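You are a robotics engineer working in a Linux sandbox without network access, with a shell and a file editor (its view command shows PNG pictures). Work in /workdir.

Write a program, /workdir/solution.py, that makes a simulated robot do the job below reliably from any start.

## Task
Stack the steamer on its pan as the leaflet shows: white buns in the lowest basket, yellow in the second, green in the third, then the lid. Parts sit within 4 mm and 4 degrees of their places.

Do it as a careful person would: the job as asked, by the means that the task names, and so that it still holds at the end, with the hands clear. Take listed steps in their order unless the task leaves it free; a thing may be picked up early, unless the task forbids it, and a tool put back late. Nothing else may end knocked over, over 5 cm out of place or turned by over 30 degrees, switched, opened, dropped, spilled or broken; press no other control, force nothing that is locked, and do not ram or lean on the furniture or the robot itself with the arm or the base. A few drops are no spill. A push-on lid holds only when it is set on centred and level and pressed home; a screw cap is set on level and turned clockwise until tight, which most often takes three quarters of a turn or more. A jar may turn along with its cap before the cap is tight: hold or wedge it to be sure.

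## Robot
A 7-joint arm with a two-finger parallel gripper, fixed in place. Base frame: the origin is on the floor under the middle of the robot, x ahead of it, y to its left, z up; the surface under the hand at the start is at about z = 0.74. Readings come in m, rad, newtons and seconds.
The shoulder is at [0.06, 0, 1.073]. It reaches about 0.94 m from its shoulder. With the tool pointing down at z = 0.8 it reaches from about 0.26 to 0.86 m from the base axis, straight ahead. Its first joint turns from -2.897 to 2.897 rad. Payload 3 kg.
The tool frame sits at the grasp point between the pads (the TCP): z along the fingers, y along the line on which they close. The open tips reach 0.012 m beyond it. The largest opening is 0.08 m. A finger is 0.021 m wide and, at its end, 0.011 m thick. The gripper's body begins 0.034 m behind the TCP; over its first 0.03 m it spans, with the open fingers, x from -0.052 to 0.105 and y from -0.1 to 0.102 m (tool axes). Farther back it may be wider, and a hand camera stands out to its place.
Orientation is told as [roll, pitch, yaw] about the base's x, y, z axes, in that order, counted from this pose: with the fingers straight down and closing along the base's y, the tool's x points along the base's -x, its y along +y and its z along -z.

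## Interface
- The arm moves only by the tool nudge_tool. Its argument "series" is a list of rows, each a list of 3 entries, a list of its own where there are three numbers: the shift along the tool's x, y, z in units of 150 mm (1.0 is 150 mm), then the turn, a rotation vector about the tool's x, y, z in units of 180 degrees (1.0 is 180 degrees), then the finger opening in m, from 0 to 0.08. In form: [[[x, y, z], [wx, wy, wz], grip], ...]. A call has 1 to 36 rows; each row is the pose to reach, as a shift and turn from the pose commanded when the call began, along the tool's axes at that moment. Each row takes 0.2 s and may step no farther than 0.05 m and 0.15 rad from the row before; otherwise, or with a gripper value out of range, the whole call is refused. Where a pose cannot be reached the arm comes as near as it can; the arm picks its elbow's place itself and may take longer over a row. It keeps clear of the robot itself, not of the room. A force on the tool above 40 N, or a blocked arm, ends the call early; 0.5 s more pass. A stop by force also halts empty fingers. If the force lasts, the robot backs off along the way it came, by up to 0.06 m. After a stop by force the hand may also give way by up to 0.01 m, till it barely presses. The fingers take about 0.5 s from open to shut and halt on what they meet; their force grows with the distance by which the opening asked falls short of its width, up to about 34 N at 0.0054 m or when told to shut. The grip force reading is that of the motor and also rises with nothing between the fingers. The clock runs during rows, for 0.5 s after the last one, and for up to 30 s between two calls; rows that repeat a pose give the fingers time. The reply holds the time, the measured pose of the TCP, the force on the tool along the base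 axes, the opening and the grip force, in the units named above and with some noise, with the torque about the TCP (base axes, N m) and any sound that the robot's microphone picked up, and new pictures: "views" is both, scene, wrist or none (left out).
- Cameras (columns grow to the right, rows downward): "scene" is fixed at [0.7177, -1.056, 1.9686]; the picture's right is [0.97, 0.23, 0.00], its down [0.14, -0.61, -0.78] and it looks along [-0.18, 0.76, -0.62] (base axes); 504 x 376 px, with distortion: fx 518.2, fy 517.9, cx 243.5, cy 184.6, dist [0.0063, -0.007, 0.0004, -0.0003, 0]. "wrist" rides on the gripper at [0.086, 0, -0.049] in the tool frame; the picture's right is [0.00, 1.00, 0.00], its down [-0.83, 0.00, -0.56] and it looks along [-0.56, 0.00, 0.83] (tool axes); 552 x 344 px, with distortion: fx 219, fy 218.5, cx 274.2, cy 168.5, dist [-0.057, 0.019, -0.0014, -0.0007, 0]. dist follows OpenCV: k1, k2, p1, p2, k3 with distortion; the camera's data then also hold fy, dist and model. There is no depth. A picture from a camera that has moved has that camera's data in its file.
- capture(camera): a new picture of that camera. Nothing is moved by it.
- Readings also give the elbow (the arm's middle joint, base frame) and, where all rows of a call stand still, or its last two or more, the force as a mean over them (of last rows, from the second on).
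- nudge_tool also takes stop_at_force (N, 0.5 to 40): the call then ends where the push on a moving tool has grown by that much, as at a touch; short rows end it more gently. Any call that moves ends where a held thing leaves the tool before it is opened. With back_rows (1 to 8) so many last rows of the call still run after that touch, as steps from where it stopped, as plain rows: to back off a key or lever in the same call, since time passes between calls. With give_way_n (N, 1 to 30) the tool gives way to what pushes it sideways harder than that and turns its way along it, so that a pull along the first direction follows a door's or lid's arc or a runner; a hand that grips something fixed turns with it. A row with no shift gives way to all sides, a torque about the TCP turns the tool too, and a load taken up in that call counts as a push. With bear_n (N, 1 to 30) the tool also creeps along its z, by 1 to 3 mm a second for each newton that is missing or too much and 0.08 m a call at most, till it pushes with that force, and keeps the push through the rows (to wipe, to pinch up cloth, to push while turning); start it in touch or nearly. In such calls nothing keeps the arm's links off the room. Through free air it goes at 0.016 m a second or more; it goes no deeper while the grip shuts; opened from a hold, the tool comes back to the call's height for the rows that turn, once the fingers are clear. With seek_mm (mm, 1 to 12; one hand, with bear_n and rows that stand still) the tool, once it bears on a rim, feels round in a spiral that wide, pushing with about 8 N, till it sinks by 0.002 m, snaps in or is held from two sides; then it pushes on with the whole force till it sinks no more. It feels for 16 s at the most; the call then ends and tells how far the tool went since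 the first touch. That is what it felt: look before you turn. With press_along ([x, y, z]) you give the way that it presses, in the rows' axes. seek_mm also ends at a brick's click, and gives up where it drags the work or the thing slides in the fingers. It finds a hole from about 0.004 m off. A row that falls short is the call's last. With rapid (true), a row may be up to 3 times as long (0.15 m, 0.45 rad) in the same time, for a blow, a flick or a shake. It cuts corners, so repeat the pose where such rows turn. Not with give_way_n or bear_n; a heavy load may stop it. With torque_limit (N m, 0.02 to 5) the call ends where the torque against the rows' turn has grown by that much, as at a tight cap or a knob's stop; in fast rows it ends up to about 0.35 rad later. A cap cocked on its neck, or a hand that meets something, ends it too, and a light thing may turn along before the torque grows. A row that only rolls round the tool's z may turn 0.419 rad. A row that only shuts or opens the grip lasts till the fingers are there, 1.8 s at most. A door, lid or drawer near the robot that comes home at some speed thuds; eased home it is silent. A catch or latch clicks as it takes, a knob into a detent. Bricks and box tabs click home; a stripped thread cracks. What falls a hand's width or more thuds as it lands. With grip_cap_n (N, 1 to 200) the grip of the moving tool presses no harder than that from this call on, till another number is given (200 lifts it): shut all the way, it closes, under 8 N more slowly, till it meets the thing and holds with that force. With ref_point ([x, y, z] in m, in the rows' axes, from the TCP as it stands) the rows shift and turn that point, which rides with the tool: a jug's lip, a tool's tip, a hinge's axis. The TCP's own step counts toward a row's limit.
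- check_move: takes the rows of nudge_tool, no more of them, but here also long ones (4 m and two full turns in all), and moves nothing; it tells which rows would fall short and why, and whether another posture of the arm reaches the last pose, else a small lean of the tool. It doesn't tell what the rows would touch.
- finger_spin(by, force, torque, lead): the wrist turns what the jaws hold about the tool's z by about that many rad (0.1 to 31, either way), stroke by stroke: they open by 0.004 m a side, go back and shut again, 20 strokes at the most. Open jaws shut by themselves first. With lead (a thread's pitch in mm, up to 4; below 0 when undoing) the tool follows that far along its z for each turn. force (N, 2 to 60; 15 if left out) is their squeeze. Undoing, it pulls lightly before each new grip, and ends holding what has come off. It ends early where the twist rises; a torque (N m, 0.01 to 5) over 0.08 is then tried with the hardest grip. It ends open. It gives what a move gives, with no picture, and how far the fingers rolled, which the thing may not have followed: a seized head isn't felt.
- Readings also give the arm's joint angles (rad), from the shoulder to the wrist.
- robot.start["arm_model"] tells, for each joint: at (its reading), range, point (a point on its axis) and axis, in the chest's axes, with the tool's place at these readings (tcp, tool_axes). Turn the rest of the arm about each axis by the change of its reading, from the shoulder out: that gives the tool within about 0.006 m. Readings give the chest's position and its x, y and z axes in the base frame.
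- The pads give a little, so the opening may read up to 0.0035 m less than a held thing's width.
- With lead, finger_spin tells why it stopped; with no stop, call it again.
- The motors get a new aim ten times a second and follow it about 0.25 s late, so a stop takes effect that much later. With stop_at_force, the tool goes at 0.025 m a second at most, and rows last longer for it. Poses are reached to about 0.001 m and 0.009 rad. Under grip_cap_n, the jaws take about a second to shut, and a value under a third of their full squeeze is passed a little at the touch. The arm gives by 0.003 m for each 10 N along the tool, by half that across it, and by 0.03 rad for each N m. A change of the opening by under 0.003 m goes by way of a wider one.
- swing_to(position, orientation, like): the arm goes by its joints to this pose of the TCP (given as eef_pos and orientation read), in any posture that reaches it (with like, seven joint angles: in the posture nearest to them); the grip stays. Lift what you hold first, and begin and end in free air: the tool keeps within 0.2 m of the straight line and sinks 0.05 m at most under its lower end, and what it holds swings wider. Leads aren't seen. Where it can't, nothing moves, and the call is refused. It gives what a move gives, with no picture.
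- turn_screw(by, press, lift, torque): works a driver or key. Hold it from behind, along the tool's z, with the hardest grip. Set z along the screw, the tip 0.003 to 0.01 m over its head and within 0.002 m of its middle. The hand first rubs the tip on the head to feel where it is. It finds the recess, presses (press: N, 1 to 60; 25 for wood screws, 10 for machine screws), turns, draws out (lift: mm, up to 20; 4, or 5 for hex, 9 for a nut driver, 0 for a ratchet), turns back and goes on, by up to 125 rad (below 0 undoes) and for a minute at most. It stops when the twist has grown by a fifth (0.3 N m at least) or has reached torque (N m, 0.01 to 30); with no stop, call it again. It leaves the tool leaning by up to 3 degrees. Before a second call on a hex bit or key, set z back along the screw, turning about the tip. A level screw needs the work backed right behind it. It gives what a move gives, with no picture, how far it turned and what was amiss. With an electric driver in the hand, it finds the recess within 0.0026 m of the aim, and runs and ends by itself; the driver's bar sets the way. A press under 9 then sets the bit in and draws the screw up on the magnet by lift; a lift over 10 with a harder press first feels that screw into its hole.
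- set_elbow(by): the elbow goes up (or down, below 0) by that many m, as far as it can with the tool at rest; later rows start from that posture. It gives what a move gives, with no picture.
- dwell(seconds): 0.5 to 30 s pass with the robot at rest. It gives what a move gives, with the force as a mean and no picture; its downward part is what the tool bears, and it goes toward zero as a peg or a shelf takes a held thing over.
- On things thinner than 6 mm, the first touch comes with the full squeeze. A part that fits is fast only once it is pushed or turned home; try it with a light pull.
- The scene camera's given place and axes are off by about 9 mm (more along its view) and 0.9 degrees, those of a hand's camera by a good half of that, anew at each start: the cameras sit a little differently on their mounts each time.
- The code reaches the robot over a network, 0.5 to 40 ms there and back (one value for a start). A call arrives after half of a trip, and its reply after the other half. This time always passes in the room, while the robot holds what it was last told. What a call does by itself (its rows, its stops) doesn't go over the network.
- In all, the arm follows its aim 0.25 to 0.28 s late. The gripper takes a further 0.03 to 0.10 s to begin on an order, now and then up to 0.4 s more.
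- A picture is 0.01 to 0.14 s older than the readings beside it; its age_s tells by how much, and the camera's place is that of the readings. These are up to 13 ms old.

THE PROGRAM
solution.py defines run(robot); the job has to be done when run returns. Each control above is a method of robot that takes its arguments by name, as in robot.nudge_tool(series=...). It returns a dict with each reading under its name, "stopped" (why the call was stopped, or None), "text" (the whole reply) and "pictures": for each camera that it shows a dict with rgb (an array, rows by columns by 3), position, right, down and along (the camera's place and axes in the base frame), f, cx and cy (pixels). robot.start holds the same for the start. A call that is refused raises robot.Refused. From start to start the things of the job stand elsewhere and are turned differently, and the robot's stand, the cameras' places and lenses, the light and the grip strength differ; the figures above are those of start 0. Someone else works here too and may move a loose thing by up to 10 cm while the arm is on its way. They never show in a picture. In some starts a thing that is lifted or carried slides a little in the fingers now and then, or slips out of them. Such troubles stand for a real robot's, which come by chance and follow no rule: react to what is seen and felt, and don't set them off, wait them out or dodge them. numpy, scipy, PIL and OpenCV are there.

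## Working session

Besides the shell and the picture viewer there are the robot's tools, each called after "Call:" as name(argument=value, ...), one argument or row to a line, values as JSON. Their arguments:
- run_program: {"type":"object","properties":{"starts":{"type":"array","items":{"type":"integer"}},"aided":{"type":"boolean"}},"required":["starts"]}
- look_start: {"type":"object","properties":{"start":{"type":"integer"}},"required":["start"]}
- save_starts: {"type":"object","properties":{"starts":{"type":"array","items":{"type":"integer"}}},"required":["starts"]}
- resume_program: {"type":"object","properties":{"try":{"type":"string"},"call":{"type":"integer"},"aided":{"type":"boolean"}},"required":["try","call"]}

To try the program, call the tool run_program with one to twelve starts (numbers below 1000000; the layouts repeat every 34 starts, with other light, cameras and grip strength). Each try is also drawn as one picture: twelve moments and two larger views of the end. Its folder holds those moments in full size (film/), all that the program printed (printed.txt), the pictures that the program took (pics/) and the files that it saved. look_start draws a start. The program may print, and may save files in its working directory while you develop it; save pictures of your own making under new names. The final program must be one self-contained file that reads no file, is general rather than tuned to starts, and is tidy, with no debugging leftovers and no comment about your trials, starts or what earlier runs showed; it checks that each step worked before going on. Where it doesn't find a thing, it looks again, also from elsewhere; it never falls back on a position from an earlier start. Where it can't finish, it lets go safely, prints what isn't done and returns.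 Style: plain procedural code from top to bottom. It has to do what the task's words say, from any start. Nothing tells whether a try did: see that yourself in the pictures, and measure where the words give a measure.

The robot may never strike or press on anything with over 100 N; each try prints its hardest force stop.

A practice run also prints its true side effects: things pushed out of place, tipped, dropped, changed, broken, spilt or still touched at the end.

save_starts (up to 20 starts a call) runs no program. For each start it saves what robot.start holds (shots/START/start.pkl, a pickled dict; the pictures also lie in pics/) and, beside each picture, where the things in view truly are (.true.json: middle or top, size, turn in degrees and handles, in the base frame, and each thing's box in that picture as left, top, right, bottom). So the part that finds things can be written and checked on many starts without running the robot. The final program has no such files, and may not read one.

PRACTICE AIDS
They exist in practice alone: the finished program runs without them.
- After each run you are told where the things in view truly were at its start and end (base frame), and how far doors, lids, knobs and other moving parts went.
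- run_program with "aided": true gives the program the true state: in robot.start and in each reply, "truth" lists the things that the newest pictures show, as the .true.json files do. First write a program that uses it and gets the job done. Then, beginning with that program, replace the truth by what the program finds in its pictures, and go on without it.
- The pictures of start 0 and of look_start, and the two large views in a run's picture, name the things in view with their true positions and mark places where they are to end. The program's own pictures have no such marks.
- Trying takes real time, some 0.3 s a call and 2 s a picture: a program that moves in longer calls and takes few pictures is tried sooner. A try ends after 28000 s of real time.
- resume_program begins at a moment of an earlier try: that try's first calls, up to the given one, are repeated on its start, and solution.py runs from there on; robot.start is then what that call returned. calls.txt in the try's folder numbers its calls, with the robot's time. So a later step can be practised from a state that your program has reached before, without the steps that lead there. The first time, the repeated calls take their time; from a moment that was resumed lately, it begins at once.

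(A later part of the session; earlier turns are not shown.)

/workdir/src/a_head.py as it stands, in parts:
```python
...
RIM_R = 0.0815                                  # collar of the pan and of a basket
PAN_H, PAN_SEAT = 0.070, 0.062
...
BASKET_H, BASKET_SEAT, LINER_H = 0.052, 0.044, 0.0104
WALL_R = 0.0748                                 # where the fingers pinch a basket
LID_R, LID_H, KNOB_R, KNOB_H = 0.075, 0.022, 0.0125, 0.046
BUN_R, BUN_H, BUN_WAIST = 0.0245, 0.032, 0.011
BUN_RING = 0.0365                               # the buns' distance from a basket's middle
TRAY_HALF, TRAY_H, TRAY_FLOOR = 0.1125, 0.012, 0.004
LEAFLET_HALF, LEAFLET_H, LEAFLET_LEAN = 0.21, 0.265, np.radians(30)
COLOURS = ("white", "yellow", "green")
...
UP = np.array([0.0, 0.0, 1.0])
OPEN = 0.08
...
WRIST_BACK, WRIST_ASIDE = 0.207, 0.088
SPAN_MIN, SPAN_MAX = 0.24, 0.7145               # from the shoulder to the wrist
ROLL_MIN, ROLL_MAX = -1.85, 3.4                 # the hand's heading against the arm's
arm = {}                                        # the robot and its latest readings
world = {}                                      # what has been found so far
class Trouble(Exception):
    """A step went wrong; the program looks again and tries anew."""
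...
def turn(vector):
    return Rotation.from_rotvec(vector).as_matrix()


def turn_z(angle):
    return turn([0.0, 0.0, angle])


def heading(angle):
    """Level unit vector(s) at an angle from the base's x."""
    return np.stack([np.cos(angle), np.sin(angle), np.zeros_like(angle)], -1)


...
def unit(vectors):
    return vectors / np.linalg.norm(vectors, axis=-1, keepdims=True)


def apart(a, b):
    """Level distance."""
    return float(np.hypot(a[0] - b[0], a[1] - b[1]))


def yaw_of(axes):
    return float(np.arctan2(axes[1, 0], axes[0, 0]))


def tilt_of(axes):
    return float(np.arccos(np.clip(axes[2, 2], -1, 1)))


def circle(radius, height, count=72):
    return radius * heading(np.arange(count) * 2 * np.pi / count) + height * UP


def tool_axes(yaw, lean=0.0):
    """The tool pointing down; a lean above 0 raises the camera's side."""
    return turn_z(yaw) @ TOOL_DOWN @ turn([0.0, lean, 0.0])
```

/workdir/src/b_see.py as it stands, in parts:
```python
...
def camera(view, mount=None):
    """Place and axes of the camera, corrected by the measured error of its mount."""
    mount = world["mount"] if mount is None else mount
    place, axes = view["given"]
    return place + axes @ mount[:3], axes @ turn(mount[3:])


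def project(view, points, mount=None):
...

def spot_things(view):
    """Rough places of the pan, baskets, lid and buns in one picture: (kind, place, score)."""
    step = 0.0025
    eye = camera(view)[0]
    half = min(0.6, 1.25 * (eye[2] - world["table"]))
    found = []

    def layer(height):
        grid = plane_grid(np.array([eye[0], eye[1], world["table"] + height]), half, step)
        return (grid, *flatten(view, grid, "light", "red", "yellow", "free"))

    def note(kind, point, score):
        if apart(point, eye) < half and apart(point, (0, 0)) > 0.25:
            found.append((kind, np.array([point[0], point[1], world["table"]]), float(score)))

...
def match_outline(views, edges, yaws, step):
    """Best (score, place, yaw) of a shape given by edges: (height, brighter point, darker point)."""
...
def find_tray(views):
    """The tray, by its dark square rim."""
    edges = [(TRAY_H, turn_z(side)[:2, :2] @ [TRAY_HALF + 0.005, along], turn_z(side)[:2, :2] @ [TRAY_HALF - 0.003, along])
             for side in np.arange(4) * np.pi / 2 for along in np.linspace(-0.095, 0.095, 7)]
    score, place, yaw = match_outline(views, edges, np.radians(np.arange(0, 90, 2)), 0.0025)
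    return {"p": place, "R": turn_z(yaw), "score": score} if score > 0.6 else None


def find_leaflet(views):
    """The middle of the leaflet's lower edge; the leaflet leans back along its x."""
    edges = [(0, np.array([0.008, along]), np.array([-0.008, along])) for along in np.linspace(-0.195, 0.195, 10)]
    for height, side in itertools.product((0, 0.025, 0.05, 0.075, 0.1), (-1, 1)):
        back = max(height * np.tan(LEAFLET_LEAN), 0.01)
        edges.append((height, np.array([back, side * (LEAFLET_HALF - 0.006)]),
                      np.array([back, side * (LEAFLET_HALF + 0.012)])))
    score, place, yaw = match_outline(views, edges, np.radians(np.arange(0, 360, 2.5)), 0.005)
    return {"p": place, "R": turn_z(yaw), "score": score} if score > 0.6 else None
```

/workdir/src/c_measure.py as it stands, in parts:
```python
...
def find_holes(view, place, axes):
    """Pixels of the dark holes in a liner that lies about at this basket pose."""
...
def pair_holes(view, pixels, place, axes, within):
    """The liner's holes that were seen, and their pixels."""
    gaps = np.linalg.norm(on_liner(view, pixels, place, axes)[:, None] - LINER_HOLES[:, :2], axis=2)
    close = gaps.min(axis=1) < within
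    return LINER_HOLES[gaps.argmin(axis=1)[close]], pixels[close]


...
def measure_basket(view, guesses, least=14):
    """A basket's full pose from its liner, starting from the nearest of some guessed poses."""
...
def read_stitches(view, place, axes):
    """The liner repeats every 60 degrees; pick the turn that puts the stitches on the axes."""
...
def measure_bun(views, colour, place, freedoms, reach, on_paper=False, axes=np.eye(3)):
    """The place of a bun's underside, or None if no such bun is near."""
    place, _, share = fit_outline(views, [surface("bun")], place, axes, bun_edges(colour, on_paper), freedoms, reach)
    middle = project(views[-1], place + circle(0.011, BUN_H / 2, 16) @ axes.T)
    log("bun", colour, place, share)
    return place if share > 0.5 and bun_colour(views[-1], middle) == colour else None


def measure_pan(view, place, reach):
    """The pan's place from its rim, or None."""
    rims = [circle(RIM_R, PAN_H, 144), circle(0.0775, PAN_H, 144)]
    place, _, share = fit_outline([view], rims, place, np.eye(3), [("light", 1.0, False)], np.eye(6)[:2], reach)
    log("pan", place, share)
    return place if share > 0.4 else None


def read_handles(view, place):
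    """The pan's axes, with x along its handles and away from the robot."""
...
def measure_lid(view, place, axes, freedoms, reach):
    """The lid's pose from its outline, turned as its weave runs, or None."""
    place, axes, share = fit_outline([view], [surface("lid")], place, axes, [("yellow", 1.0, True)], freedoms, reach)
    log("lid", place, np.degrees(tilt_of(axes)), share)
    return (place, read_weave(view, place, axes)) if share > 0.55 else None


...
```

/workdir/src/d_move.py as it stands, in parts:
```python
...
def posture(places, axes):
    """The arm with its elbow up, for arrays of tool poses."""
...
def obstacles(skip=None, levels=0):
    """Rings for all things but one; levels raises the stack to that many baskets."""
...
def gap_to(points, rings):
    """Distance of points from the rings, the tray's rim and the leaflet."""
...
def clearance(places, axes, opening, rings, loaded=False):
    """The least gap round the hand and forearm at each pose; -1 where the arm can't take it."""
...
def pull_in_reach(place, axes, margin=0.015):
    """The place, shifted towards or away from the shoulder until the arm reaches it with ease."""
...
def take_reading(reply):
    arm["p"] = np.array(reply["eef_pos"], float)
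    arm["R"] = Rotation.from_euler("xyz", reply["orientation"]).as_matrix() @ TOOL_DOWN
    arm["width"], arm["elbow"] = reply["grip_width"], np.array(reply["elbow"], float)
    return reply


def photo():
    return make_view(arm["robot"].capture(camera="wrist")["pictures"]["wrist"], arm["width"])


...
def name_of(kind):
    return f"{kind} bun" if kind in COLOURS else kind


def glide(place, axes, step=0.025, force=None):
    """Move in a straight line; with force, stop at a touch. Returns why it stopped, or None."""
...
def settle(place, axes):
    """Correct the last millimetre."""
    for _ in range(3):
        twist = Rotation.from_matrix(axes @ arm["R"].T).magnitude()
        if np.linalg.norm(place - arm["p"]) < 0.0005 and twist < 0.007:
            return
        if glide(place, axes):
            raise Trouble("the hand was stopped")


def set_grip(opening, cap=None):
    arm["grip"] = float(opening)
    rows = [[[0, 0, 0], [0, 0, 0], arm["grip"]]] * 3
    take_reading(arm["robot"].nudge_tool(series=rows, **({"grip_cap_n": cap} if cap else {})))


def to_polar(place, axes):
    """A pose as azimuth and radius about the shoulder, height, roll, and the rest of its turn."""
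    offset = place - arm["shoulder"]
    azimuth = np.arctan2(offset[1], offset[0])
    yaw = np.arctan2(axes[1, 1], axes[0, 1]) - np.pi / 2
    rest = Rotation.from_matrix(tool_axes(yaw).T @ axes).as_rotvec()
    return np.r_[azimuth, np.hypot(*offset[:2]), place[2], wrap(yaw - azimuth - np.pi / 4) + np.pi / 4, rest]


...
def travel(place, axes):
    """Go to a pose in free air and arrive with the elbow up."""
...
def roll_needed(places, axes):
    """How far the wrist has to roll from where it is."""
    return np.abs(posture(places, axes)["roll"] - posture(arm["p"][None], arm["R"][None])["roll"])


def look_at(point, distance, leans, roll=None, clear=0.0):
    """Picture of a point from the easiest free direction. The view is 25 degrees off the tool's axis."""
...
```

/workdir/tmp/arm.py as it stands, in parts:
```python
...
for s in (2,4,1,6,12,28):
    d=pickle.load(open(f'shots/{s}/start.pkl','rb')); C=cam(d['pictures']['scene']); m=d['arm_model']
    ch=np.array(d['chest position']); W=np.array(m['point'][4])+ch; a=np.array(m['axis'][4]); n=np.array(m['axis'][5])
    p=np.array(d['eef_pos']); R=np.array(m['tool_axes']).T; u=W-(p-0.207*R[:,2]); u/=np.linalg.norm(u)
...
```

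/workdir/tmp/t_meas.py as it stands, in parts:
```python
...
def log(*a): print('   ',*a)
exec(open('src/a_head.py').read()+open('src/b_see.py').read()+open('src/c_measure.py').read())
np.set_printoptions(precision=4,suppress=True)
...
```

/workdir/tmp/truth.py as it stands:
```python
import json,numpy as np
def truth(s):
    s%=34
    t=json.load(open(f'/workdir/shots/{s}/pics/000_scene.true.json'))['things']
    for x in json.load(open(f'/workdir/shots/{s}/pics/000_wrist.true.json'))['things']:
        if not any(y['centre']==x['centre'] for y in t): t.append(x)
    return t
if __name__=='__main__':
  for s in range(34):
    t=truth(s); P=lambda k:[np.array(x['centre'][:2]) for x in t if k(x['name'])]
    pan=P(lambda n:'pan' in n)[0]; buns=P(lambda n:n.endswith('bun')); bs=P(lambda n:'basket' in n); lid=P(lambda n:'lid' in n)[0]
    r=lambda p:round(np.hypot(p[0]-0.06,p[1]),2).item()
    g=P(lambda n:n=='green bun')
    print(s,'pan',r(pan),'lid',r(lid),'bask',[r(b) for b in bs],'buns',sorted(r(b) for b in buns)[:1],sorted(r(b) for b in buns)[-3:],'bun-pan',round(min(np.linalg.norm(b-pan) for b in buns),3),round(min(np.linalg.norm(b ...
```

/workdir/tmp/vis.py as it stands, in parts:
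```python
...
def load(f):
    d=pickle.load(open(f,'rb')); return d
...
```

```bash
cd /workdir; python3 - <<'E'
import sys; sys.path.insert(0,'tmp')
from truth import truth
import numpy as np
for s in range(34):
    T=truth(s); g=lambda k:[t for t in T if k in t['name']]
    pan=g('pan')[0]; lf=g('leaflet')[0]; tr=g('tray'); lid=g('lid')[0]
    a=np.radians(pan['yaw']+90); d=np.array(lf['centre'][:2])-pan['centre'][:2]
    R=np.array([[np.cos(a),np.sin(a)],[-np.sin(a),np.cos(a)]])
    az=lambda t:np.degrees(np.arctan2(t['centre'][1],t['centre'][0]-0.06))
    rel=[az(t)-az(pan) for t in T if 'leaflet' not in t['name']]
    print(s,'panaz',round(az(pan)),'handle-az',round(pan['yaw']+90-az(pan)),'leaf yaw-pan',lf['yaw']-pan['yaw'],'leaf rel',(R@d).round(3),'r',round(np.hypot(lf['centre'][0]-.06,lf['centre'][1]),2),'az range',round(min(rel)),round(max(rel)), len(T))
E
ls runs/007_start0/pics | head -30; cat runs/007_start0/pics/$(ls runs/007_start0/pics | grep json | sed -n 3p)
```

```text
0 panaz 59 handle-az -12 leaf yaw-pan -2.0 leaf rel [ 0.431 -0.087] r 0.83 az range -50 33 16
1 panaz -38 handle-az 33 leaf yaw-pan 6.0 leaf rel [0.438 0.045] r 0.8 az range -29 65 15
000_scene.json
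000_scene.png
000_wrist.json
000_wrist.png
003_wrist.json
003_wrist.png
006_wrist.json
006_wrist.png
008_wrist.json
008_wrist.png
014_wrist.json
014_wrist.png
016_wrist.json
016_wrist.png
{"position": [0.3541, 0.3101, 1.246], "right": [-0.7213, 0.6926, -0.0021], "down": [0.6723, 0.7008, 0.2388], "along": [0.1669, 0.1708, -0.9711], "f": 219.0, "cx": 274.2, "cy": 168.5, "fy": 218.5, "dist": [-0.057, 0.019, -0.0014, -0.0007, 0], "model": "radial", "age_s": 0.043}Traceback (most recent call last):
  File "<stdin>", line 6, in <module>
IndexError: list index out of range
```

```bash
cd /workdir; python3 - <<'E'
import sys; sys.path.insert(0,'tmp')
from truth import truth
import numpy as np
for s in range(34):
    T=truth(s); g=lambda k:[t for t in T if k in t['name']]
    pan=g('pan')[0]
    az=lambda t:np.degrees(np.arctan2(t['centre'][1],t['centre'][0]-0.06))
    rel=[az(t)-az(pan) for t in T if 'leaflet' not in t['name']]
    o=[s,'panaz',round(az(pan)),'h-az',round((pan['yaw']+90-az(pan)+90)%180-90),'range',round(min(rel)),round(max(rel)), len(T)]
    if g('leaflet'):
        lf=g('leaflet')[0]
        a=np.radians(pan['yaw']+90); d=np.array(lf['centre'][:2])-pan['centre'][:2]
        R=np.array([[np.cos(a),np.sin(a)],[-np.sin(a),np.cos(a)]])
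        o+=['leaf',lf['yaw']-pan['yaw'],(R@d).round(2),round(np.hypot(lf['centre'][0]-.06,lf['centre'][1]),2)]
    print(*o)
E
```

```text
0 panaz 59 h-az -12 range -50 33 16 leaf -2.0 [ 0.43 -0.09] 0.83
1 panaz -38 h-az 33 range -29 65 15 leaf 6.0 [0.44 0.05] 0.8
2 panaz 59 h-az 30 range -29 64 14
3 panaz 40 h-az 5 range -42 39 15
4 panaz 59 h-az 29 range -22 54 15
5 panaz 26 h-az 19 range -36 45 15
6 panaz 23 h-az 16 range -32 51 15
7 panaz 71 h-az -27 range -56 32 15
8 panaz 67 h-az 23 range -35 50 14
9 panaz 60 h-az 25 range -29 53 14
10 panaz 73 h-az -29 range -58 26 16 leaf 2.0 [ 0.45 -0.01] 0.86
11 panaz 59 h-az 30 range -25 50 14
12 panaz 66 h-az 27 range -36 54 15
13 panaz 59 h-az -13 range -45 30 14
14 panaz 75 h-az 15 range -36 44 14
15 panaz -31 h-az 35 range -34 68 15
16 panaz 73 h-az -27 range -51 30 14
17 panaz 68 h-az 20 range -30 53 15
18 panaz 59 h-az 34 range -29 50 14
19 panaz -30 h-az 33 range -34 62 14
20 panaz 20 h-az 27 range -30 57 14
21 panaz 53 h-az -8 range -43 33 15
22 panaz 58 h-az -13 range -38 32 14
23 panaz 69 h-az 21 range -33 46 14
24 panaz 72 h-az -31 range -48 33 14
25 panaz -26 h-az 25 range -32 49 15
26 panaz 66 h-az 28 range -35 44 16 leaf -6.0 [ 0.42 -0.07] 0.85
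27 panaz 67 h-az 23 range -32 57 15
28 panaz 57 h-az -11 range -46 35 14
29 panaz 63 h-az -18 range -47 25 14
30 panaz 45 h-az 2 range -31 39 15
31 panaz 10 h-az 35 range -27 52 14
32 panaz 66 h-az 24 range -39 50 15
33 panaz 56 h-az -14 range -29 33 15
```

```bash
cd /workdir; python3 - <<'E'
s=open('src/b_see.py').read()
s=s.replace('''def spot_things(view):
    """Rough places of the pan, baskets, lid and buns in one picture: (kind, place, score)."""
    step = 0.0025
    eye = camera(view)[0]
    half = min(0.6, 1.25 * (eye[2] - world["table"]))''','''def spot_things(view, level):
    """Rough places of the pan, baskets, lid and buns that stand at this level: (kind, place, score)."""
    step = 0.0025
    eye = camera(view)[0]
    half = min(0.6, 1.25 * (eye[2] - level))''')
s=s.replace('eye[1], world["table"] + height]), half, step)','eye[1], level + height]), half, step)')
s=s.replace('np.array([point[0], point[1], world["table"]]), float(score)))','np.array([point[0], point[1], level]), float(score)))')
s=s.replace('''    score, place, yaw = match_outline(views, edges, np.radians(np.arange(0, 360, 2.5)), 0.005)''','''    yaws = azimuth_of(world["pan"]["p"]) + np.radians(np.arange(-60, 61, 2))
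    score, place, yaw = match_outline(views, edges, yaws, 0.005)''')
open('src/b_see.py','w').write(s)
s=open('src/a_head.py').read()
s=s.replace('''def yaw_of(axes):''','''def azimuth_of(place):
    """Direction of a place as seen from the shoulder."""
    return float(np.arctan2(place[1] - arm["shoulder"][1], place[0] - arm["shoulder"][0]))


def yaw_of(axes):''')
open('src/a_head.py','w').write(s)
s=open('src/d_move.py').read()
s=s.replace('''    offset = place - arm["shoulder"]
    azimuth = np.arctan2(offset[1], offset[0])
''','''    azimuth = azimuth_of(place)
''').replace("np.r_[azimuth, np.hypot(*offset[:2]), place[2],",'np.r_[azimuth, apart(place, arm["shoulder"]), place[2],')
open('src/d_move.py','w').write(s)
E
cat > src/e_survey.py <<'E'

# ---------------------------------------------------------------- the survey

def view_from(azimuth, radius):
    """A picture from high above, with the stack masked."""
    axes = tool_axes(azimuth, 0.33)
    place = arm["shoulder"] * [1, 1, 0] + radius * heading(azimuth) + (world["table"] + 0.43) * UP
    travel(pull_in_reach(place, axes), axes)
    view = photo()
    if world["stack"]:
        outline = np.r_[world["pan"]["p"] + circle(RIM_R, 0), world["stack"][-1]["p"] + circle(RIM_R + 0.003, BASKET_H)]
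        cv2.fillConvexPoly(view["free"], cv2.convexHull(np.round(project(view, outline)).astype(np.int32)), 0)
    return view


def sweep(offset):
    """Pictures of the whole work place, which lies round the pan."""
    if world["pan"] is None:
        first = azimuth_of(arm["p"])
        for azimuth in np.clip(first + offset + np.radians([0, -40, 40, -80, 80, -120, 120]), -2.2, 2.2):
            pans = [place for kind, place, score in spot_things(view_from(azimuth, 0.49), world["table"])
                    if kind == "pan" and score > 0.58]
            if pans:
                world["pan"] = {"kind": "pan", "p": pans[0]}
                break
        else:
            raise Trouble("the pan is not in sight")
    middle = azimuth_of(world["pan"]["p"]) + offset
    return [view_from(middle + np.radians(angle), radius) for angle, radius in
            ((-36, 0.49), (0, 0.49), (36, 0.49), (45, 0.66), (15, 0.66), (-15, 0.66), (-45, 0.66))]


def gather(views, within):
    """Sightings that agree from view to view, the surest first."""
    sightings = [(score, kind, place, unit(camera(view)[0] - place)[2] ** 8)
                 for view in views for kind, place, score in spot_things(view, world["table"])]
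    groups = []
    for score, kind, place, weight in sorted(sightings, key=lambda sighting: -sighting[0] * sighting[3]):
        reach = within if kind in COLOURS else 2 * within
        group = next((g for g in groups if g["kind"] == kind and apart(g["p"], place) < reach), None)
        if group is None:
            groups.append({"kind": kind, "p": place, "R": np.eye(3), "weight": weight, "scores": [score]})
        else:
            group["weight"] += weight
            group["p"] = group["p"] + (place - group["p"]) * weight / group["weight"]
            group["scores"].append(score)
    for group in groups:
        doubts = sum(kind == group["kind"] and apart(place, group["p"]) < 0.02 for kind, place in world["missed"])
        group["score"] = sum(sorted(group["scores"])[-3:]) / 3 * 0.6 ** doubts
    return sorted(groups, key=lambda group: -group["score"])


def support_at(place):
    """Height of what a bun at this place would rest on."""
    for thing in world["loose"] + world["stack"][-1:]:
        if thing["kind"] in ("basket", "lid") and apart(thing["p"], place) < 0.065:
            return thing["p"][2] + (LINER_H if thing["kind"] == "basket" else LID_H)
    tray = world["tray"]
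    on_tray = tray and np.abs((place - tray["p"]) @ tray["R"]).max() < TRAY_HALF
    return world["table"] + (TRAY_FLOOR if on_tray else 0)


def still_needed(kind):
    if kind in COLOURS:
        return 3 - sum(bun["kind"] == kind for bun in world["laid"])
    return 3 - len(world["stack"]) if kind == "basket" else 1


def list_things(views, within=0.014):
    """Fill in the pan, tray, leaflet and the parts that are not yet stacked."""
    groups = gather(views, within)
    if not world["stack"]:
        pans = [group for group in groups if group["kind"] == "pan" and group["score"] > 0.3]
        world["pan"] = {"kind": "pan", "p": pans[0]["p"]} if pans else None
        if not pans:
            raise Trouble("the pan is not in sight")
    world["tray"] = find_tray(views) or world["tray"]
    world["leaflet"] = find_leaflet(views) or world["leaflet"]
    world["loose"] = []
    for kind in ("basket", "lid") + COLOURS[::-1]:
        fitting = [group for group in groups if group["kind"] == kind and is_plausible(group)]
        world["loose"] += fitting[:still_needed(kind)]
    for thing in world["loose"]:
        if thing["kind"] in COLOURS:
            thing["p"][2] = support_at(thing["p"])
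    log_world(groups)


def is_plausible(thing):
    """Whether a sighting lies within reach and isn't a patch of something else."""
    place, leaflet = thing["p"], world["leaflet"]
    if apart(place, arm["shoulder"]) > 0.98 or apart(place, world["pan"]["p"]) < RIM_R + 0.015 or thing["score"] < 0.15:
        return False
    if leaflet:
        behind, along, _ = (place - leaflet["p"]) @ leaflet["R"]
        if behind > -0.005 and abs(along) < LEAFLET_HALF + 0.3 * behind:
            return False
    if thing["kind"] in COLOURS and thing["score"] > 0.8:
        return True
    return all(apart(place, other["p"]) > (0.035 if other["kind"] in COLOURS else RIM_R) for other in world["loose"])


def guesses_round(place, axes=np.eye(3)):
    """Poses to start a search from, the likeliest first."""
    return [(place + shift, axes) for shift in np.r_[np.zeros((1, 3)), circle(0.022, 0, 6)]]


def calibrate():
    """Measure how the camera sits on the hand, and the table's height, from views of one liner."""
    baskets = loose("basket")
    basket = min(baskets, key=lambda thing: abs(apart(thing["p"], arm["shoulder"]) - 0.52))
    place, axes, looks = basket["p"], basket["R"], []
    for roll, lean, distance in ((0, 0.4, 0.24), (-1.3, 0.65, 0.17), (0, -0.1, 0.17), (1.3, 0.1, 0.2), (2.6, 0.4, 0.16)):
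        view = look_at(place + LINER_H * UP, distance, (lean, 0.3, 0.0), roll)
        pose = measure_basket(view, guesses_round(place, axes))
        if pose:
            looks.append((view, *pair_holes(view, find_holes(view, *pose), *pose, 0.001)))
            place, axes = np.r_[pose[0][:2], world["table"]], turn_z(yaw_of(pose[1]))

    def errors(x):
        misses = [project(view, x[6:9] + holes @ turn_z(x[9]).T, x[:6]) - seen for view, holes, seen in looks]
        return np.r_[np.concatenate(misses).ravel(), 30 * x[:6]]

    if len(looks) < 4:
        world["missed"].append(("basket", basket["p"]))
        raise Trouble("the basket is not where it was")
    fit = least_squares(errors, np.r_[np.zeros(6), place, yaw_of(axes)], loss="soft_l1", f_scale=0.3, x_scale=0.01)
    log("calibration", len(looks), fit.x, fit.fun.std())
    if fit.fun.std() > 0.45:
        raise Trouble("the views of the basket disagree")
    world["mount"], world["table"] = fit.x[:6], float(fit.x[8])


def loose(kind):
    things = [thing for thing in world["loose"] if thing["kind"] == kind]
    if not things:
        raise Trouble(f"no {name_of(kind)} is in sight")
    return things


def survey(offset):
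    if world["stack"]:
        find_top_basket()
    views = sweep(offset)
    if not world["mount"].any():
        list_things(views, within=0.022)
        calibrate()
    list_things(views)
E
cat > src/f_job.py <<'E'

# ---------------------------------------------------------------- close looks

def not_found(thing):
    world["missed"].append((thing["kind"], thing["p"]))
    return Trouble(f"the {name_of(thing['kind'])} is not where it was")


def find_pan():
    pan = world["pan"]
    for roll, distance in ((None, 0.2), (1.5, 0.24)):
        view = look_at(pan["p"] + PAN_H * UP, distance, (0.42, 0.2, 0.0), roll)
        place = measure_pan(view, pan["p"], 0.014)
        axes = None if place is None else read_handles(view, place)
        if axes is not None:
            pan.update(p=place, R=axes)
            return
    raise not_found(pan)


def find_basket(basket):
    """Its liner gives the pose; a slanting look at its stitches tells which way it is turned."""
    views, pose = [], None
    for leans, roll in (((-0.38, -0.2, 0.0), None), ((0.3, 0.0), None), ((-0.38, -0.2), 1.0), ((-0.38, -0.2), -0.8)):
        views.append(look_at(basket["p"] + 0.025 * UP, 0.21, leans, roll))
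        pose = measure_basket(views[-1], guesses_round(basket["p"])) or pose
        if pose is None:
            if len(views) > 1:
                raise not_found(basket)
            continue
        basket.update(p=pose[0], R=pose[1])
        for view in views:
            axes = read_stitches(view, *pose)
            if axes is not None:
                basket["R"] = axes
                return


def find_lid(lid):
    for leans, roll in (((0.42, 0.2, 0.0), None), ((0.2, 0.0, -0.2), 1.5)):
        view = look_at(lid["p"] + LID_H * UP, 0.2, leans, roll)
        pose = measure_lid(view, lid["p"], np.eye(3), np.eye(6)[:2], 0.016)
        if pose:
            lid.update(p=pose[0], R=pose[1])
            return
    raise not_found(lid)


def find_top_basket():
    """Measure the top basket, follow the stack if it has been shifted, and return the picture."""
    top = world["stack"][-1]
    for distance, roll in ((0.15, None), (0.2, 1.5), (0.26, 0.0)):
        view = look_at(top["p"] + LINER_H * UP, distance, (0.42, 0.2, 0.0), roll)
        pose = measure_basket(view, [(top["p"], top["R"])], least=8)
        if pose is None:
            spotted = [(place, top["R"]) for kind, place, _ in spot_things(view, top["p"][2]) if kind == "basket"]
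            pose = measure_basket(view, spotted, least=8)
        if pose and abs(pose[0][2] - top["p"][2]) < 0.015:
            break
    else:
        raise Trouble("the top basket is not in sight")
    if apart(pose[0], top["p"]) > 0.004:
        twist = turn_z(yaw_of(pose[1] @ top["R"].T))
        for thing in [world["pan"]] + world["stack"][:-1] + world["laid"]:
            thing["p"] = np.r_[pose[0][:2], top["p"][2]] + twist @ (thing["p"] - top["p"])
            thing["R"] = twist @ thing["R"]
    top.update(p=np.r_[pose[0][:2], top["p"][2]], R=turn_z(yaw_of(pose[1])))
    return view


def measure_again(thing, view, reach):
    """Update a thing's pose from a picture taken on the way to it."""
    kind = thing["kind"]
    if kind == "basket":
        pose = measure_basket(view, [(thing["p"], thing["R"])], least=10)
    elif kind == "lid":
        pose = measure_lid(view, thing["p"], thing["R"], np.eye(6)[:2], reach)
    else:
        on_paper = thing["p"][2] > world["table"] + 0.008
        place = measure_bun([view], kind, thing["p"], np.eye(6)[:2], reach, on_paper)
        pose = None if place is None else (place, thing["R"])
    if pose is None:
        raise not_found(thing)
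    log("seen", kind, pose[0], "moved", pose[0] - thing["p"])
    thing.update(p=pose[0], R=pose[1])


def measure_held(view):
    """Update where the held thing sits in the fingers."""
    held = arm["held"]
    place, axes = arm["p"] + arm["R"] @ held["p"], arm["R"] @ held["R"]
    x, y, z = arm["R"].T
    none = np.zeros(3)
    if held["kind"] == "basket":
        swung = [turn(angle * way) for angle, way in ((0, y), (0.15, y), (-0.15, y), (0.15, x), (-0.15, x))]
        pose = measure_basket(view, [(arm["p"] + swing @ (place - arm["p"]), swing @ axes) for swing in swung], least=10)
    elif held["kind"] == "lid":
        pose = measure_lid(view, place, axes, [[*x, *none], [*z, *none], [*y, *none], [*none, *y]], 0.008)
    else:
        found = measure_bun([view], held["kind"], place, [[*x, *none], [*z, *none], [*y, *none]], 0.008, True, axes)
        pose = None if found is None else (found, axes)
    if pose is None:
        log("held not seen")
        return False
    log("held", held["kind"], (pose[0] - place) @ arm["R"], np.degrees(Rotation.from_matrix(axes.T @ pose[1]).as_rotvec()))
    held.update(p=(pose[0] - arm["p"]) @ arm["R"], R=arm["R"].T @ pose[1])
    return True


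# ---------------------------------------------------------------- choosing how to hold things

def grips_for(kind):
    """Ways to hold a thing: the tool's places and axes in the thing's own frame, and their costs."""
    yaws = np.radians(np.arange(0, 360, 10))
    if kind == "basket":
        grips = [(WALL_R * heading(yaw) + 0.039 * UP, tool_axes(yaw + side * np.pi / 2, lean), 4 * lean)
                 for yaw in yaws for side in (-1, 1) for lean in (0, 0.2)]
    elif kind == "lid":
        grips = [(0.039 * UP, tool_axes(yaw, lean), 4 * abs(lean)) for yaw in yaws for lean in (0, 0.12, 0.24, 0.36, -0.15)]
    else:
        grips = [(shift * heading(yaw) + (0.003 + 0.012 * np.cos(lean) + 0.0105 * abs(np.sin(lean))) * UP,
                  tool_axes(yaw, lean), 4 * abs(lean) + 60 * abs(shift))
                 for yaw in yaws for shift in (0, -0.004, 0.004)
                 for lean in (0, 0.1, 0.2, 0.3, 0.4, 0.5, 0.6, 0.7, 0.8, -0.1, -0.2, -0.3, -0.4)]
    return [np.array(column) for column in zip(*grips)]


def openings_for(kind):
    """The opening to come in with, a narrower one for tight places, and the width when held."""
    return {"basket": (0.036, 0.026, 0.0135), "lid": (0.05, 0.04, 2 * KNOB_R)}.get(kind, (0.066, 0.057, 2 * BUN_R))


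def cost_of(places, axes, opening, rings, loaded=False):
    """How awkward it is to come down on each pose; infinite where the arm would touch something."""
    gap = clearance(places, axes, opening, rings)
    for height in (0.03, 0.07):
        clear = gap > 0
        gap[clear] = np.minimum(gap[clear], clearance(places[clear] + height * UP, axes[clear], opening, rings, loaded))
    limbs = posture(places, axes)
    strain = 0.1 * np.abs(limbs["roll"] - 0.8) + 10 * np.maximum(0.32 - limbs["span"], 0)
    return np.where(gap > 0.0005, 100 * np.maximum(0.012 - gap, 0) + strain, np.inf)


def choose_grip(thing, goal=None, levels=0):
    """The best (cost, place, axes, opening) to take a thing with, so that it can also reach its goal."""
    offsets, axes, base = grips_for(thing["kind"])
    rings = obstacles(thing, levels)
    wide, narrow, _ = openings_for(thing["kind"])
    if goal:
        base = base + np.min([cost_of(goal[0] + offsets @ pose.T, pose @ axes, narrow, rings) for pose in goal[1]], axis=0)
    places, poses = thing["p"] + offsets @ thing["R"].T, thing["R"] @ axes
    cost = np.array([base + cost_of(places, poses, wide, rings), base + cost_of(places, poses, narrow, rings) + 0.4])
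    which, best = np.unravel_index(cost.argmin(), cost.shape)
    return cost.min(), offsets[best], axes[best], (wide, narrow)[which]


def held_at(places, turns):
    """The tool poses that bring the held thing to these places and axes."""
    axes = turns @ arm["held"]["R"].T
    return places - axes @ arm["held"]["p"], axes


def choose_turn(place, turns, rings):
    """The best (cost, axes) of the held thing for setting it down at a place."""
    places, axes = held_at(place, turns)
    cost = cost_of(places, axes, openings_for(arm["held"]["kind"])[1], rings, loaded=True) + 0.1 * roll_needed(places, axes)
    return cost.min(), turns[cost.argmin()]


def all_turns(count, axes=np.eye(3)):
    return Rotation.from_rotvec(np.arange(count)[:, None] * 2 * np.pi / count * UP).as_matrix() @ axes


def without(things, thing):
    return [other for other in things if other is not thing]


# ---------------------------------------------------------------- taking and putting

def rise(height):
    place = pull_in_reach(arm["p"] + height * UP, arm["R"], margin=0.001)
    if glide(place, arm["R"], step=0.012):
        raise Trouble("the hand was stopped")


def take(thing, goal=None):
    """Grip a loose thing and lift it."""
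    kind = thing["kind"]
    for height, reach in ((0.11, 0.016), (0.055, 0.006)):
        cost, offset, axes, opening = choose_grip(thing, goal)
        if not np.isfinite(cost):
            raise Trouble(f"there is no room to take the {name_of(kind)}")
        log("grip", kind, cost, offset, np.degrees(yaw_of(axes)), np.degrees(tilt_of(-axes)), opening)
        pose = thing["R"] @ axes
        travel(pull_in_reach(thing["p"] + thing["R"] @ offset + height * UP, pose, margin=0.001), pose)
        measure_again(thing, photo(), reach)
    place, pose = thing["p"] + thing["R"] @ offset, thing["R"] @ axes
    set_grip(opening)
    settle(place + 0.04 * UP, pose)
    if glide(place, pose, step=0.005, force=4):
        raise Trouble(f"the fingers met something on the way to the {name_of(kind)}")
    settle(place, pose)
    set_grip(0, cap=15 if kind in COLOURS else 200)
    width = openings_for(kind)[2]
    log("closed", arm["width"], arm["p"] - place)
    if not width - 0.009 < arm["width"] < width + 0.005:
        set_grip(opening)
        raise Trouble(f"the fingers missed the {name_of(kind)}")
    arm["held"] = {"kind": kind, "p": (thing["p"] - arm["p"]) @ arm["R"], "R": arm["R"].T @ thing["R"], "width": arm["width"]}
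    world["loose"] = without(world["loose"], thing)
    if thing["p"][2] < world["table"] + 0.006:
        world["spots"].append((kind, thing["p"]))
    rise(0.07)
    measure_held(photo())


def put(place, axes, into_stack=False):
    """Lower the held thing to a pose until it rests, let go and rise. Returns the thing."""
    kind = arm["held"]["kind"]
    for _ in range(3):
        tool, pose = held_at(place, axes)
        travel(pull_in_reach(tool + 0.065 * UP, pose, margin=0.001), pose)
        view = photo()
        if into_stack and kind in COLOURS:
            top = world["stack"][-1]
            seen = measure_basket(view, [(top["p"], top["R"])], least=7)
            log("top", seen and seen[0] - top["p"])
            if seen is None or apart(seen[0], top["p"]) > 0.003:
                raise Trouble("the stack is not where it was")
        if kind != "lid":
            measure_held(view)
        tool, pose = held_at(place, axes)
        stopped = glide(tool + 0.014 * UP, pose, step=0.005, force=4)
        if not stopped:
            settle(tool + 0.014 * UP, pose)
            stopped = glide(tool - 0.004 * UP, pose, step=0.001, force=2)
        log("touch", stopped, arm["p"] - tool)
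        if arm["p"][2] < tool[2] + 0.004:
            set_grip(openings_for(kind)[1])
            arm["held"] = None
            thing = {"kind": kind, "p": place, "R": axes}
            rise(0.065)
            set_grip(OPEN)
            return thing
        rise(0.05)
    raise Trouble(f"the {name_of(kind)} does not go down")


def put_aside():
    """Set the held thing down on a spot that a part has left, where it is easy to take again."""
    kind = arm["held"]["kind"]
    spots = [place for left, place in world["spots"] if kind in COLOURS or left not in COLOURS]
    if kind in COLOURS:
        spots += [place + shift for left, place in world["spots"] if left == "basket" for shift in circle(0.05, 0, 6)]
    rings, radius = obstacles(), BUN_R if kind in COLOURS else RIM_R
    best = (np.inf, None, None)
    for place in spots:
        if gap_to(place + 0.006 * UP, rings) < radius + 0.005:
            continue
        cost, axes = choose_turn(place, all_turns(36), rings)
        cost += apart(place, arm["p"])
        if cost < best[0] and kind in COLOURS:
            cost += 2 * choose_grip({"kind": kind, "p": place, "R": np.eye(3)}, levels=COLOURS.index(kind) + 1)[0]
        if cost < best[0]:
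            best = (cost, place, axes)
    if best[1] is None:
        raise Trouble(f"there is no free spot for the {name_of(kind)}")
    log("aside", best[0], best[1])
    thing = put(*best[1:])
    world["loose"].append(dict(thing, R=np.eye(3)) if kind in COLOURS else thing)


# ---------------------------------------------------------------- the job

def next_seat():
    """Where the underside of the next basket, or of the lid, belongs."""
    below = (world["stack"] or [world["pan"]])[-1]["p"]
    return np.r_[below[:2], world["table"] + PAN_SEAT + BASKET_SEAT * len(world["stack"])]


def add_basket():
    if not world["stack"]:
        find_pan()
    basket = min(loose("basket"), key=lambda thing: apart(thing["p"], world["pan"]["p"]))
    find_basket(basket)
    seat, turns = next_seat(), all_turns(2, world["pan"]["R"] @ turn_z(np.pi / 2))
    for _ in range(4):
        take(basket, (seat, turns))
        basket = put(seat, choose_turn(seat, turns, obstacles())[1], into_stack=True)
        world["stack"].append(basket)
        view = look_at(seat + LINER_H * UP, 0.15, (0.42, 0.2, 0.0))
        pose = measure_basket(view, guesses_round(seat, basket["R"]))
        if pose is None:
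            world["stack"].pop()
            raise Trouble("the basket is not on the stack")
        twist = Rotation.from_matrix(pose[1] @ basket["R"].T).magnitude()
        log("placed basket", pose[0] - seat, np.degrees(twist))
        if np.linalg.norm(pose[0] - seat) < 0.003 and twist < np.radians(2.2):
            basket.update(p=np.r_[pose[0][:2], seat[2]], R=turn_z(yaw_of(pose[1])))
            return
        world["stack"].pop()
        basket.update(p=pose[0], R=pose[1])
        world["loose"].append(basket)
    raise Trouble("the basket does not sit right")


def bun_places():
    top = world["stack"][-1]["p"]
    return top + circle(BUN_RING, 0, 3) @ world["pan"]["R"].T + LINER_H * UP


def inspect_buns(colour):
    """Note which buns lie right in the top basket; strays in it become loose again."""
    view = find_top_basket()
    top = world["stack"][-1]["p"]
    world["laid"] = [bun for bun in world["laid"] if bun["kind"] != colour]
    world["loose"] = [thing for thing in world["loose"] if apart(thing["p"], top) > RIM_R]
    for goal in bun_places():
        place = measure_bun([view], colour, goal, np.eye(6)[:2], 0.012, on_paper=True)
        log("inspect", colour, None if place is None else place - goal)
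        if place is not None:
            world["laid" if apart(place, goal) < 0.0025 else "loose"].append({"kind": colour, "p": place, "R": np.eye(3)})


def add_bun(colour):
    top = world["stack"][-1]["p"]
    bun = min(loose(colour), key=lambda thing: apart(thing["p"], top))
    others = [thing for thing in world["laid"] + without(world["loose"], bun) if thing["p"][2] > top[2]]
    free = [goal for goal in bun_places() if all(apart(goal, other["p"]) > 0.03 for other in others)]
    goal = min(free, key=lambda place: apart(place, bun["p"])) if bun["p"][2] > top[2] else free[0]
    take(bun)
    cost, axes = choose_turn(goal, all_turns(72), obstacles())
    if not np.isfinite(cost):
        put_aside()
        return
    world["laid"].append(put(goal, axes, into_stack=True))
    inspect_buns(colour)


def clear_shadow():
    """Move buns away that would be out of the hand's reach behind the taller stack."""
    for bun in [thing for thing in world["loose"] if thing["kind"] in COLOURS]:
        if choose_grip(bun, levels=COLOURS.index(bun["kind"]) + 1)[0] > 3 + choose_grip(bun)[0]:
            take(bun)
            put_aside()


def add_lid():
    lid = loose("lid")[0]
    find_lid(lid)
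    seat, turns = next_seat(), all_turns(4, world["pan"]["R"])
    take(lid, (seat, turns))
    lid = put(seat, choose_turn(seat, turns, obstacles())[1], into_stack=True)
    world["laid"].append(lid)
    for leans in ((0.42, 0.2), (-0.2, 0.0)):
        view = look_at(seat + LID_H * UP, 0.18, leans)
        log("lid placed", measure_lid(view, seat, lid["R"], np.eye(6)[:2], 0.008), seat)


def build():
    for level, colour in enumerate(COLOURS):
        if len(world["stack"]) == level:
            if level:
                clear_shadow()
            add_basket()
        if len(world["stack"]) == level + 1:
            for _ in range(12):
                if still_needed(colour) == 0:
                    break
                add_bun(colour)
            else:
                raise Trouble(f"the {colour} buns do not lie right")
    add_lid()


def free_hand():
    """After a trouble: get clear, and set down whatever is still held."""
    if arm["held"]:
        put_aside()
    else:
        rise(0.07 if arm["p"][2] < world["table"] + 0.3 else 0.0)
        set_grip(OPEN)


def run(robot):
    arm.update(robot=robot, grip=OPEN, held=None)
    take_reading(robot.start)
    arm["shoulder"] = np.array(robot.start["chest position"]) + robot.start["arm_model"]["point"][0]
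    world.update(mount=np.zeros(6), table=0.74, pan=None, tray=None, leaflet=None,
                 loose=[], stack=[], laid=[], spots=[], missed=[])
    for attempt in range(MAX_ATTEMPTS):
        try:
            if attempt:
                free_hand()
            survey(offset=np.radians((0, 8, -8)[attempt % 3]))
            build()
            view_from(azimuth_of(world["pan"]["p"]), 0.49)
            print("The steamer is stacked.")
            return
        except Trouble as trouble:
            print(f"Trying again: {trouble}.")
    print("Not done")
E
cat > src/dev.py <<'E'
import time
np.set_printoptions(precision=4, suppress=True, linewidth=200)
MAX_ATTEMPTS = 4
_t0 = time.time()
def log(*a):
    print(f"[{arm.get('t', 0):.0f}]", *[round(float(x), 4) if isinstance(x, (float, np.floating)) else x for x in a])
def log_world(groups):
    log("pan", world["pan"]["p"], *[(k, world[k] and (world[k]["p"][:2], round(np.degrees(yaw_of(world[k]["R"]))), round(world[k]["score"], 2))) for k in ("tray", "leaflet")])
    log("loose", *[f"{g['kind']}({g['p'][0]:.3f},{g['p'][1]:.3f}){g['score']:.2f}" for g in world["loose"]])
    log("others", *[f"{g['kind']}({g['p'][0]:.3f},{g['p'][1]:.3f}){g['score']:.2f}" for g in groups if g["score"] > 0.25 and not any(g is t for t in world["loose"])])
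E
sed -i 's/^    arm\["p"\] = np.array(reply\["eef_pos"\], float)/    arm["t"] = reply["t"]  # dev\n&/' src/d_move.py
cat > mk.sh <<'E'
#!/bin/bash
cd /workdir; cat src/a_head.py src/dev.py src/b_see.py src/c_measure.py src/d_move.py src/e_survey.py src/f_job.py "$@" > solution.py; python3 -c "import ast;ast.parse(open('solution.py').read())"
E
chmod +x mk.sh; ./mk.sh; python3 -c "
import pickle
d=pickle.load(open('shots/1/start.pkl','rb')); print(d.keys()); print(d['arm_model']); print(d['chest position'])"; python3 -m pyflakes solution.py 2>&1 | head
```

```text
dict_keys(['stopped', 'text', 't', 'eef_pos', 'orientation', 'contact_force', 'wrist_torque', 'grip_width', 'grip_force', 'joint angles', 'elbow', 'chest position', 'chest axes', 'pictures', 'arm_model'])
{'at': [0.00663, -0.29566, -0.23632, 2.54486, -0.08796, 0.88698, -0.16424], 'range': [[-2.86234, 2.86234], [-1.72788, 1.72788], [-2.86234, 2.86234], [0.10472, 3.03687], [-2.86234, 2.86234], [-0.57596, 3.12414], [-3.64774, 2.07694]], 'point': [[0.06, 0.0, 0.0], [0.06, 0.0, 0.0], [-0.0321, -0.0006, 0.3023], [0.0448, -0.0194, 0.3257], [0.3884, -0.0837, 0.1466], [0.3884, -0.0837, 0.1466], [0.4752, -0.098, 0.0396]], 'axis': [[0.0, 0.0, 1.0], [-0.0066, 1.0, 0.0], [-0.2914, -0.0019, 0.9566], [0.2176, 0.9737, 0.0682], [0.7645, -0.1265, -0.632], [0.1634, 0.9866, 0.0002], [-0.0003, 0.0002, -1.0]], 'slides': [False, False, False, False, False, False, False], 'tcp': [0.4752, -0.098, -0.0604], 'tool_axes': [[-1.0, -0.0002, 0.0003], [-0.0002, 1.0, 0.0002], [-0.0003, 0.0002, -1.0]]}
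[0.0, -0.0001, 1.0729]
python3.13: No module named pyflakes
```

```bash
cd /workdir; python3 - <<'E'
s=open('src/f_job.py').read()
s=s.replace('''    strain = 0.1 * np.abs(limbs["roll"] - 0.8) + 10 * np.maximum(0.32 - limbs["span"], 0)''','''    strain = 0.1 * np.abs(limbs["roll"] - 0.8) + 0.15 * roll_needed(places, axes) + 10 * np.maximum(0.32 - limbs["span"], 0)''')
s=s.replace(''', rings, loaded=True) + 0.1 * roll_needed(places, axes)''',''', rings, loaded=True)''')
open('src/f_job.py','w').write(s)
E
./mk.sh
```

```text
(no output)
```

Call:
run_program(
  starts=[1],
)

```text
start 1: the program ran to its end; ended at 471 s after 259 calls; force stops 0; side effects: st oxtail2 is still touched; picture: runs/009_start1/film.png
truly, at the start (base frame, m): steamer pan middle [0.379, -0.245, 0.775], turned -95.0 degrees; steamer basket middle [0.425, -0.037, 0.766], turned -85.0 degrees; white bun middle [0.343, -0.398, 0.756], turned 121.0 degrees; white bun middle [0.582, -0.429, 0.76], turned -156.0 degrees; white bun middle [0.644, -0.632, 0.756], turned -87.0 degrees; steamer basket middle [0.481, 0.218, 0.766], turned -132.0 degrees; yellow bun middle [0.43, -0.465, 0.76], turned -73.0 degrees; yellow bun middle [0.326, -0.618, 0.756], turned -60.0 degrees; yellow bun middle [0.69, -0.529, 0.756], turned 85.0 degrees; steamer basket middle [0.618, -0.027, 0.766], turned 93.0 degrees; green bun middle [0.339, -0.526, 0.756], turned -105.0 degrees; green bun middle [0.45, -0.386, 0.76], turned -96.0 degrees; green bun middle [0.667, -0.372, 0.756], turned -123.0 degrees; woven lid middle [0.611, -0.243, 0.763], turned -89.0 degrees; leaflet middle [0.819, -0.238, 0.873], turned -89.0 degrees
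truly, at the end (base frame, m): steamer pan middle [0.38, -0.245, 0.775], turned -95.0 degrees; steamer basket middle [0.38, -0.246, 0.828], turned -155.0 degrees; white bun middle [0.418, -0.248, 0.828], turned 80.0 degrees; white bun middle [0.366, -0.217, 0.828], turned 139.0 degrees; white bun middle [0.366, -0.213, 0.91], turned 52.0 degrees; steamer basket middle [0.481, 0.218, 0.766], turned -132.0 degrees; yellow bun middle [0.43, -0.465, 0.76], turned -73.0 degrees; yellow bun middle [0.326, -0.618, 0.756], turned -60.0 degrees; yellow bun middle [0.69, -0.529, 0.756], turned 85.0 degrees; steamer basket middle [0.618, -0.027, 0.766], turned 93.0 degrees; green bun middle [0.339, -0.526, 0.756], turned -105.0 degrees; green bun middle [0.45, -0.386, 0.76], turned -96.0 degrees; green bun middle [0.667, -0.372, 0.756], turned -123.0 degrees; woven lid middle [0.611, -0.243, 0.763], turned -89.0 degrees; bun tray middle [0.5, -0.465, 0.746], turned -90.0 degrees
0.339,-0.523)1.00 green(0.666,-0.370)1.00 yellow(0.431,-0.462)1.00 yellow(0.326,-0.614)1.00 yellow(0.689,-0.526)1.00 white(0.450,-0.077)0.95 white(0.392,0.561)0.27
[420] others white(0.618,-0.027)0.41
[420] grip white 0.4919 [0.    0.    0.016] -170.0 5.7296 0.066
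[420] path None None 0.0094
[438] bun white [ 0.4516 -0.0788  0.7413] 1.0
[438] seen white [ 0.4516 -0.0788  0.7413] moved [ 0.0012 -0.0018  0.    ]
[438] grip white 0.4667 [0.    0.    0.016] -170.0 5.7296 0.066
[438] path None None 0.002
[440] bun white [ 0.4519 -0.0792  0.7413] 0.9722
[440] seen white [ 0.4519 -0.0792  0.7413] moved [ 0.0003 -0.0003  0.    ]
[449] closed 0.0469 [ 0.0002 -0.0002  0.0001]
[451] bun white [ 0.4514 -0.0787  0.8119] 0.9
[451] held white [ 0.0006  0.0003 -0.0005] [0. 0. 0.]
[451] path 0.9343 (0, 1) 0.008
[456] top [-0.0004 -0.0001 -0.0001]
[456] bun white [ 0.3657 -0.211   0.8793] 0.9
[456] held white [0.0019 0.0008 0.0001] [0. 0. 0.]
[458] stopped stopped in row 9: the force on the tool changed by as much as was asked; the commanded pose now lies on the row's line, as far along as the tool got [ 0.3657 -0.2124  0.8616] [-0.5, 0.2, 3.6]
[458] touch stopped in row 9: the force on the tool changed by as much as was asked; the commanded pose now lies on the row's line, as far along as the tool got [-0.      0.0019  0.0324]
[460] path None None 0.008
[461] top [-0.0004 -0.0001  0.0001]
[461] bun white [ 0.3657 -0.2101  0.8782] 0.925
[461] held white [-0.0003  0.0001  0.0003] [0. 0. 0.]
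[464] stopped stopped in row 9: the force on the tool changed by as much as was asked; the commanded pose now lies on the row's line, as far along as the tool got [ 0.3659 -0.2152  0.8616] [0.4, -0.6, 1.0]
[464] touch stopped in row 9: the force on the tool changed by as much as was asked; the commanded pose now lies on the row's line, as far along as the tool got [ 0.0003 -0.0011  0.0321]
[466] path None None 0.008
[467] top [-0.0003  0.     -0.0001]
[467] bun white [ 0.3649 -0.2114  0.8784] 0.925
[467] held white [ 0.0004  0.0002 -0.0001] [0. 0. 0.]
[470] stopped stopped in row 9: the force on the tool changed by as much as was asked; the commanded pose now lies on the row's line, as far along as the tool got [ 0.3661 -0.2142  0.8616] [0.1, -1.0, 0.6]
[470] touch stopped in row 9: the force on the tool changed by as much as was asked; the commanded pose now lies on the row's line, as far along as the tool got [0.0005 0.0003 0.0322]
Trying again: the white bun does not go down.
Not done
```

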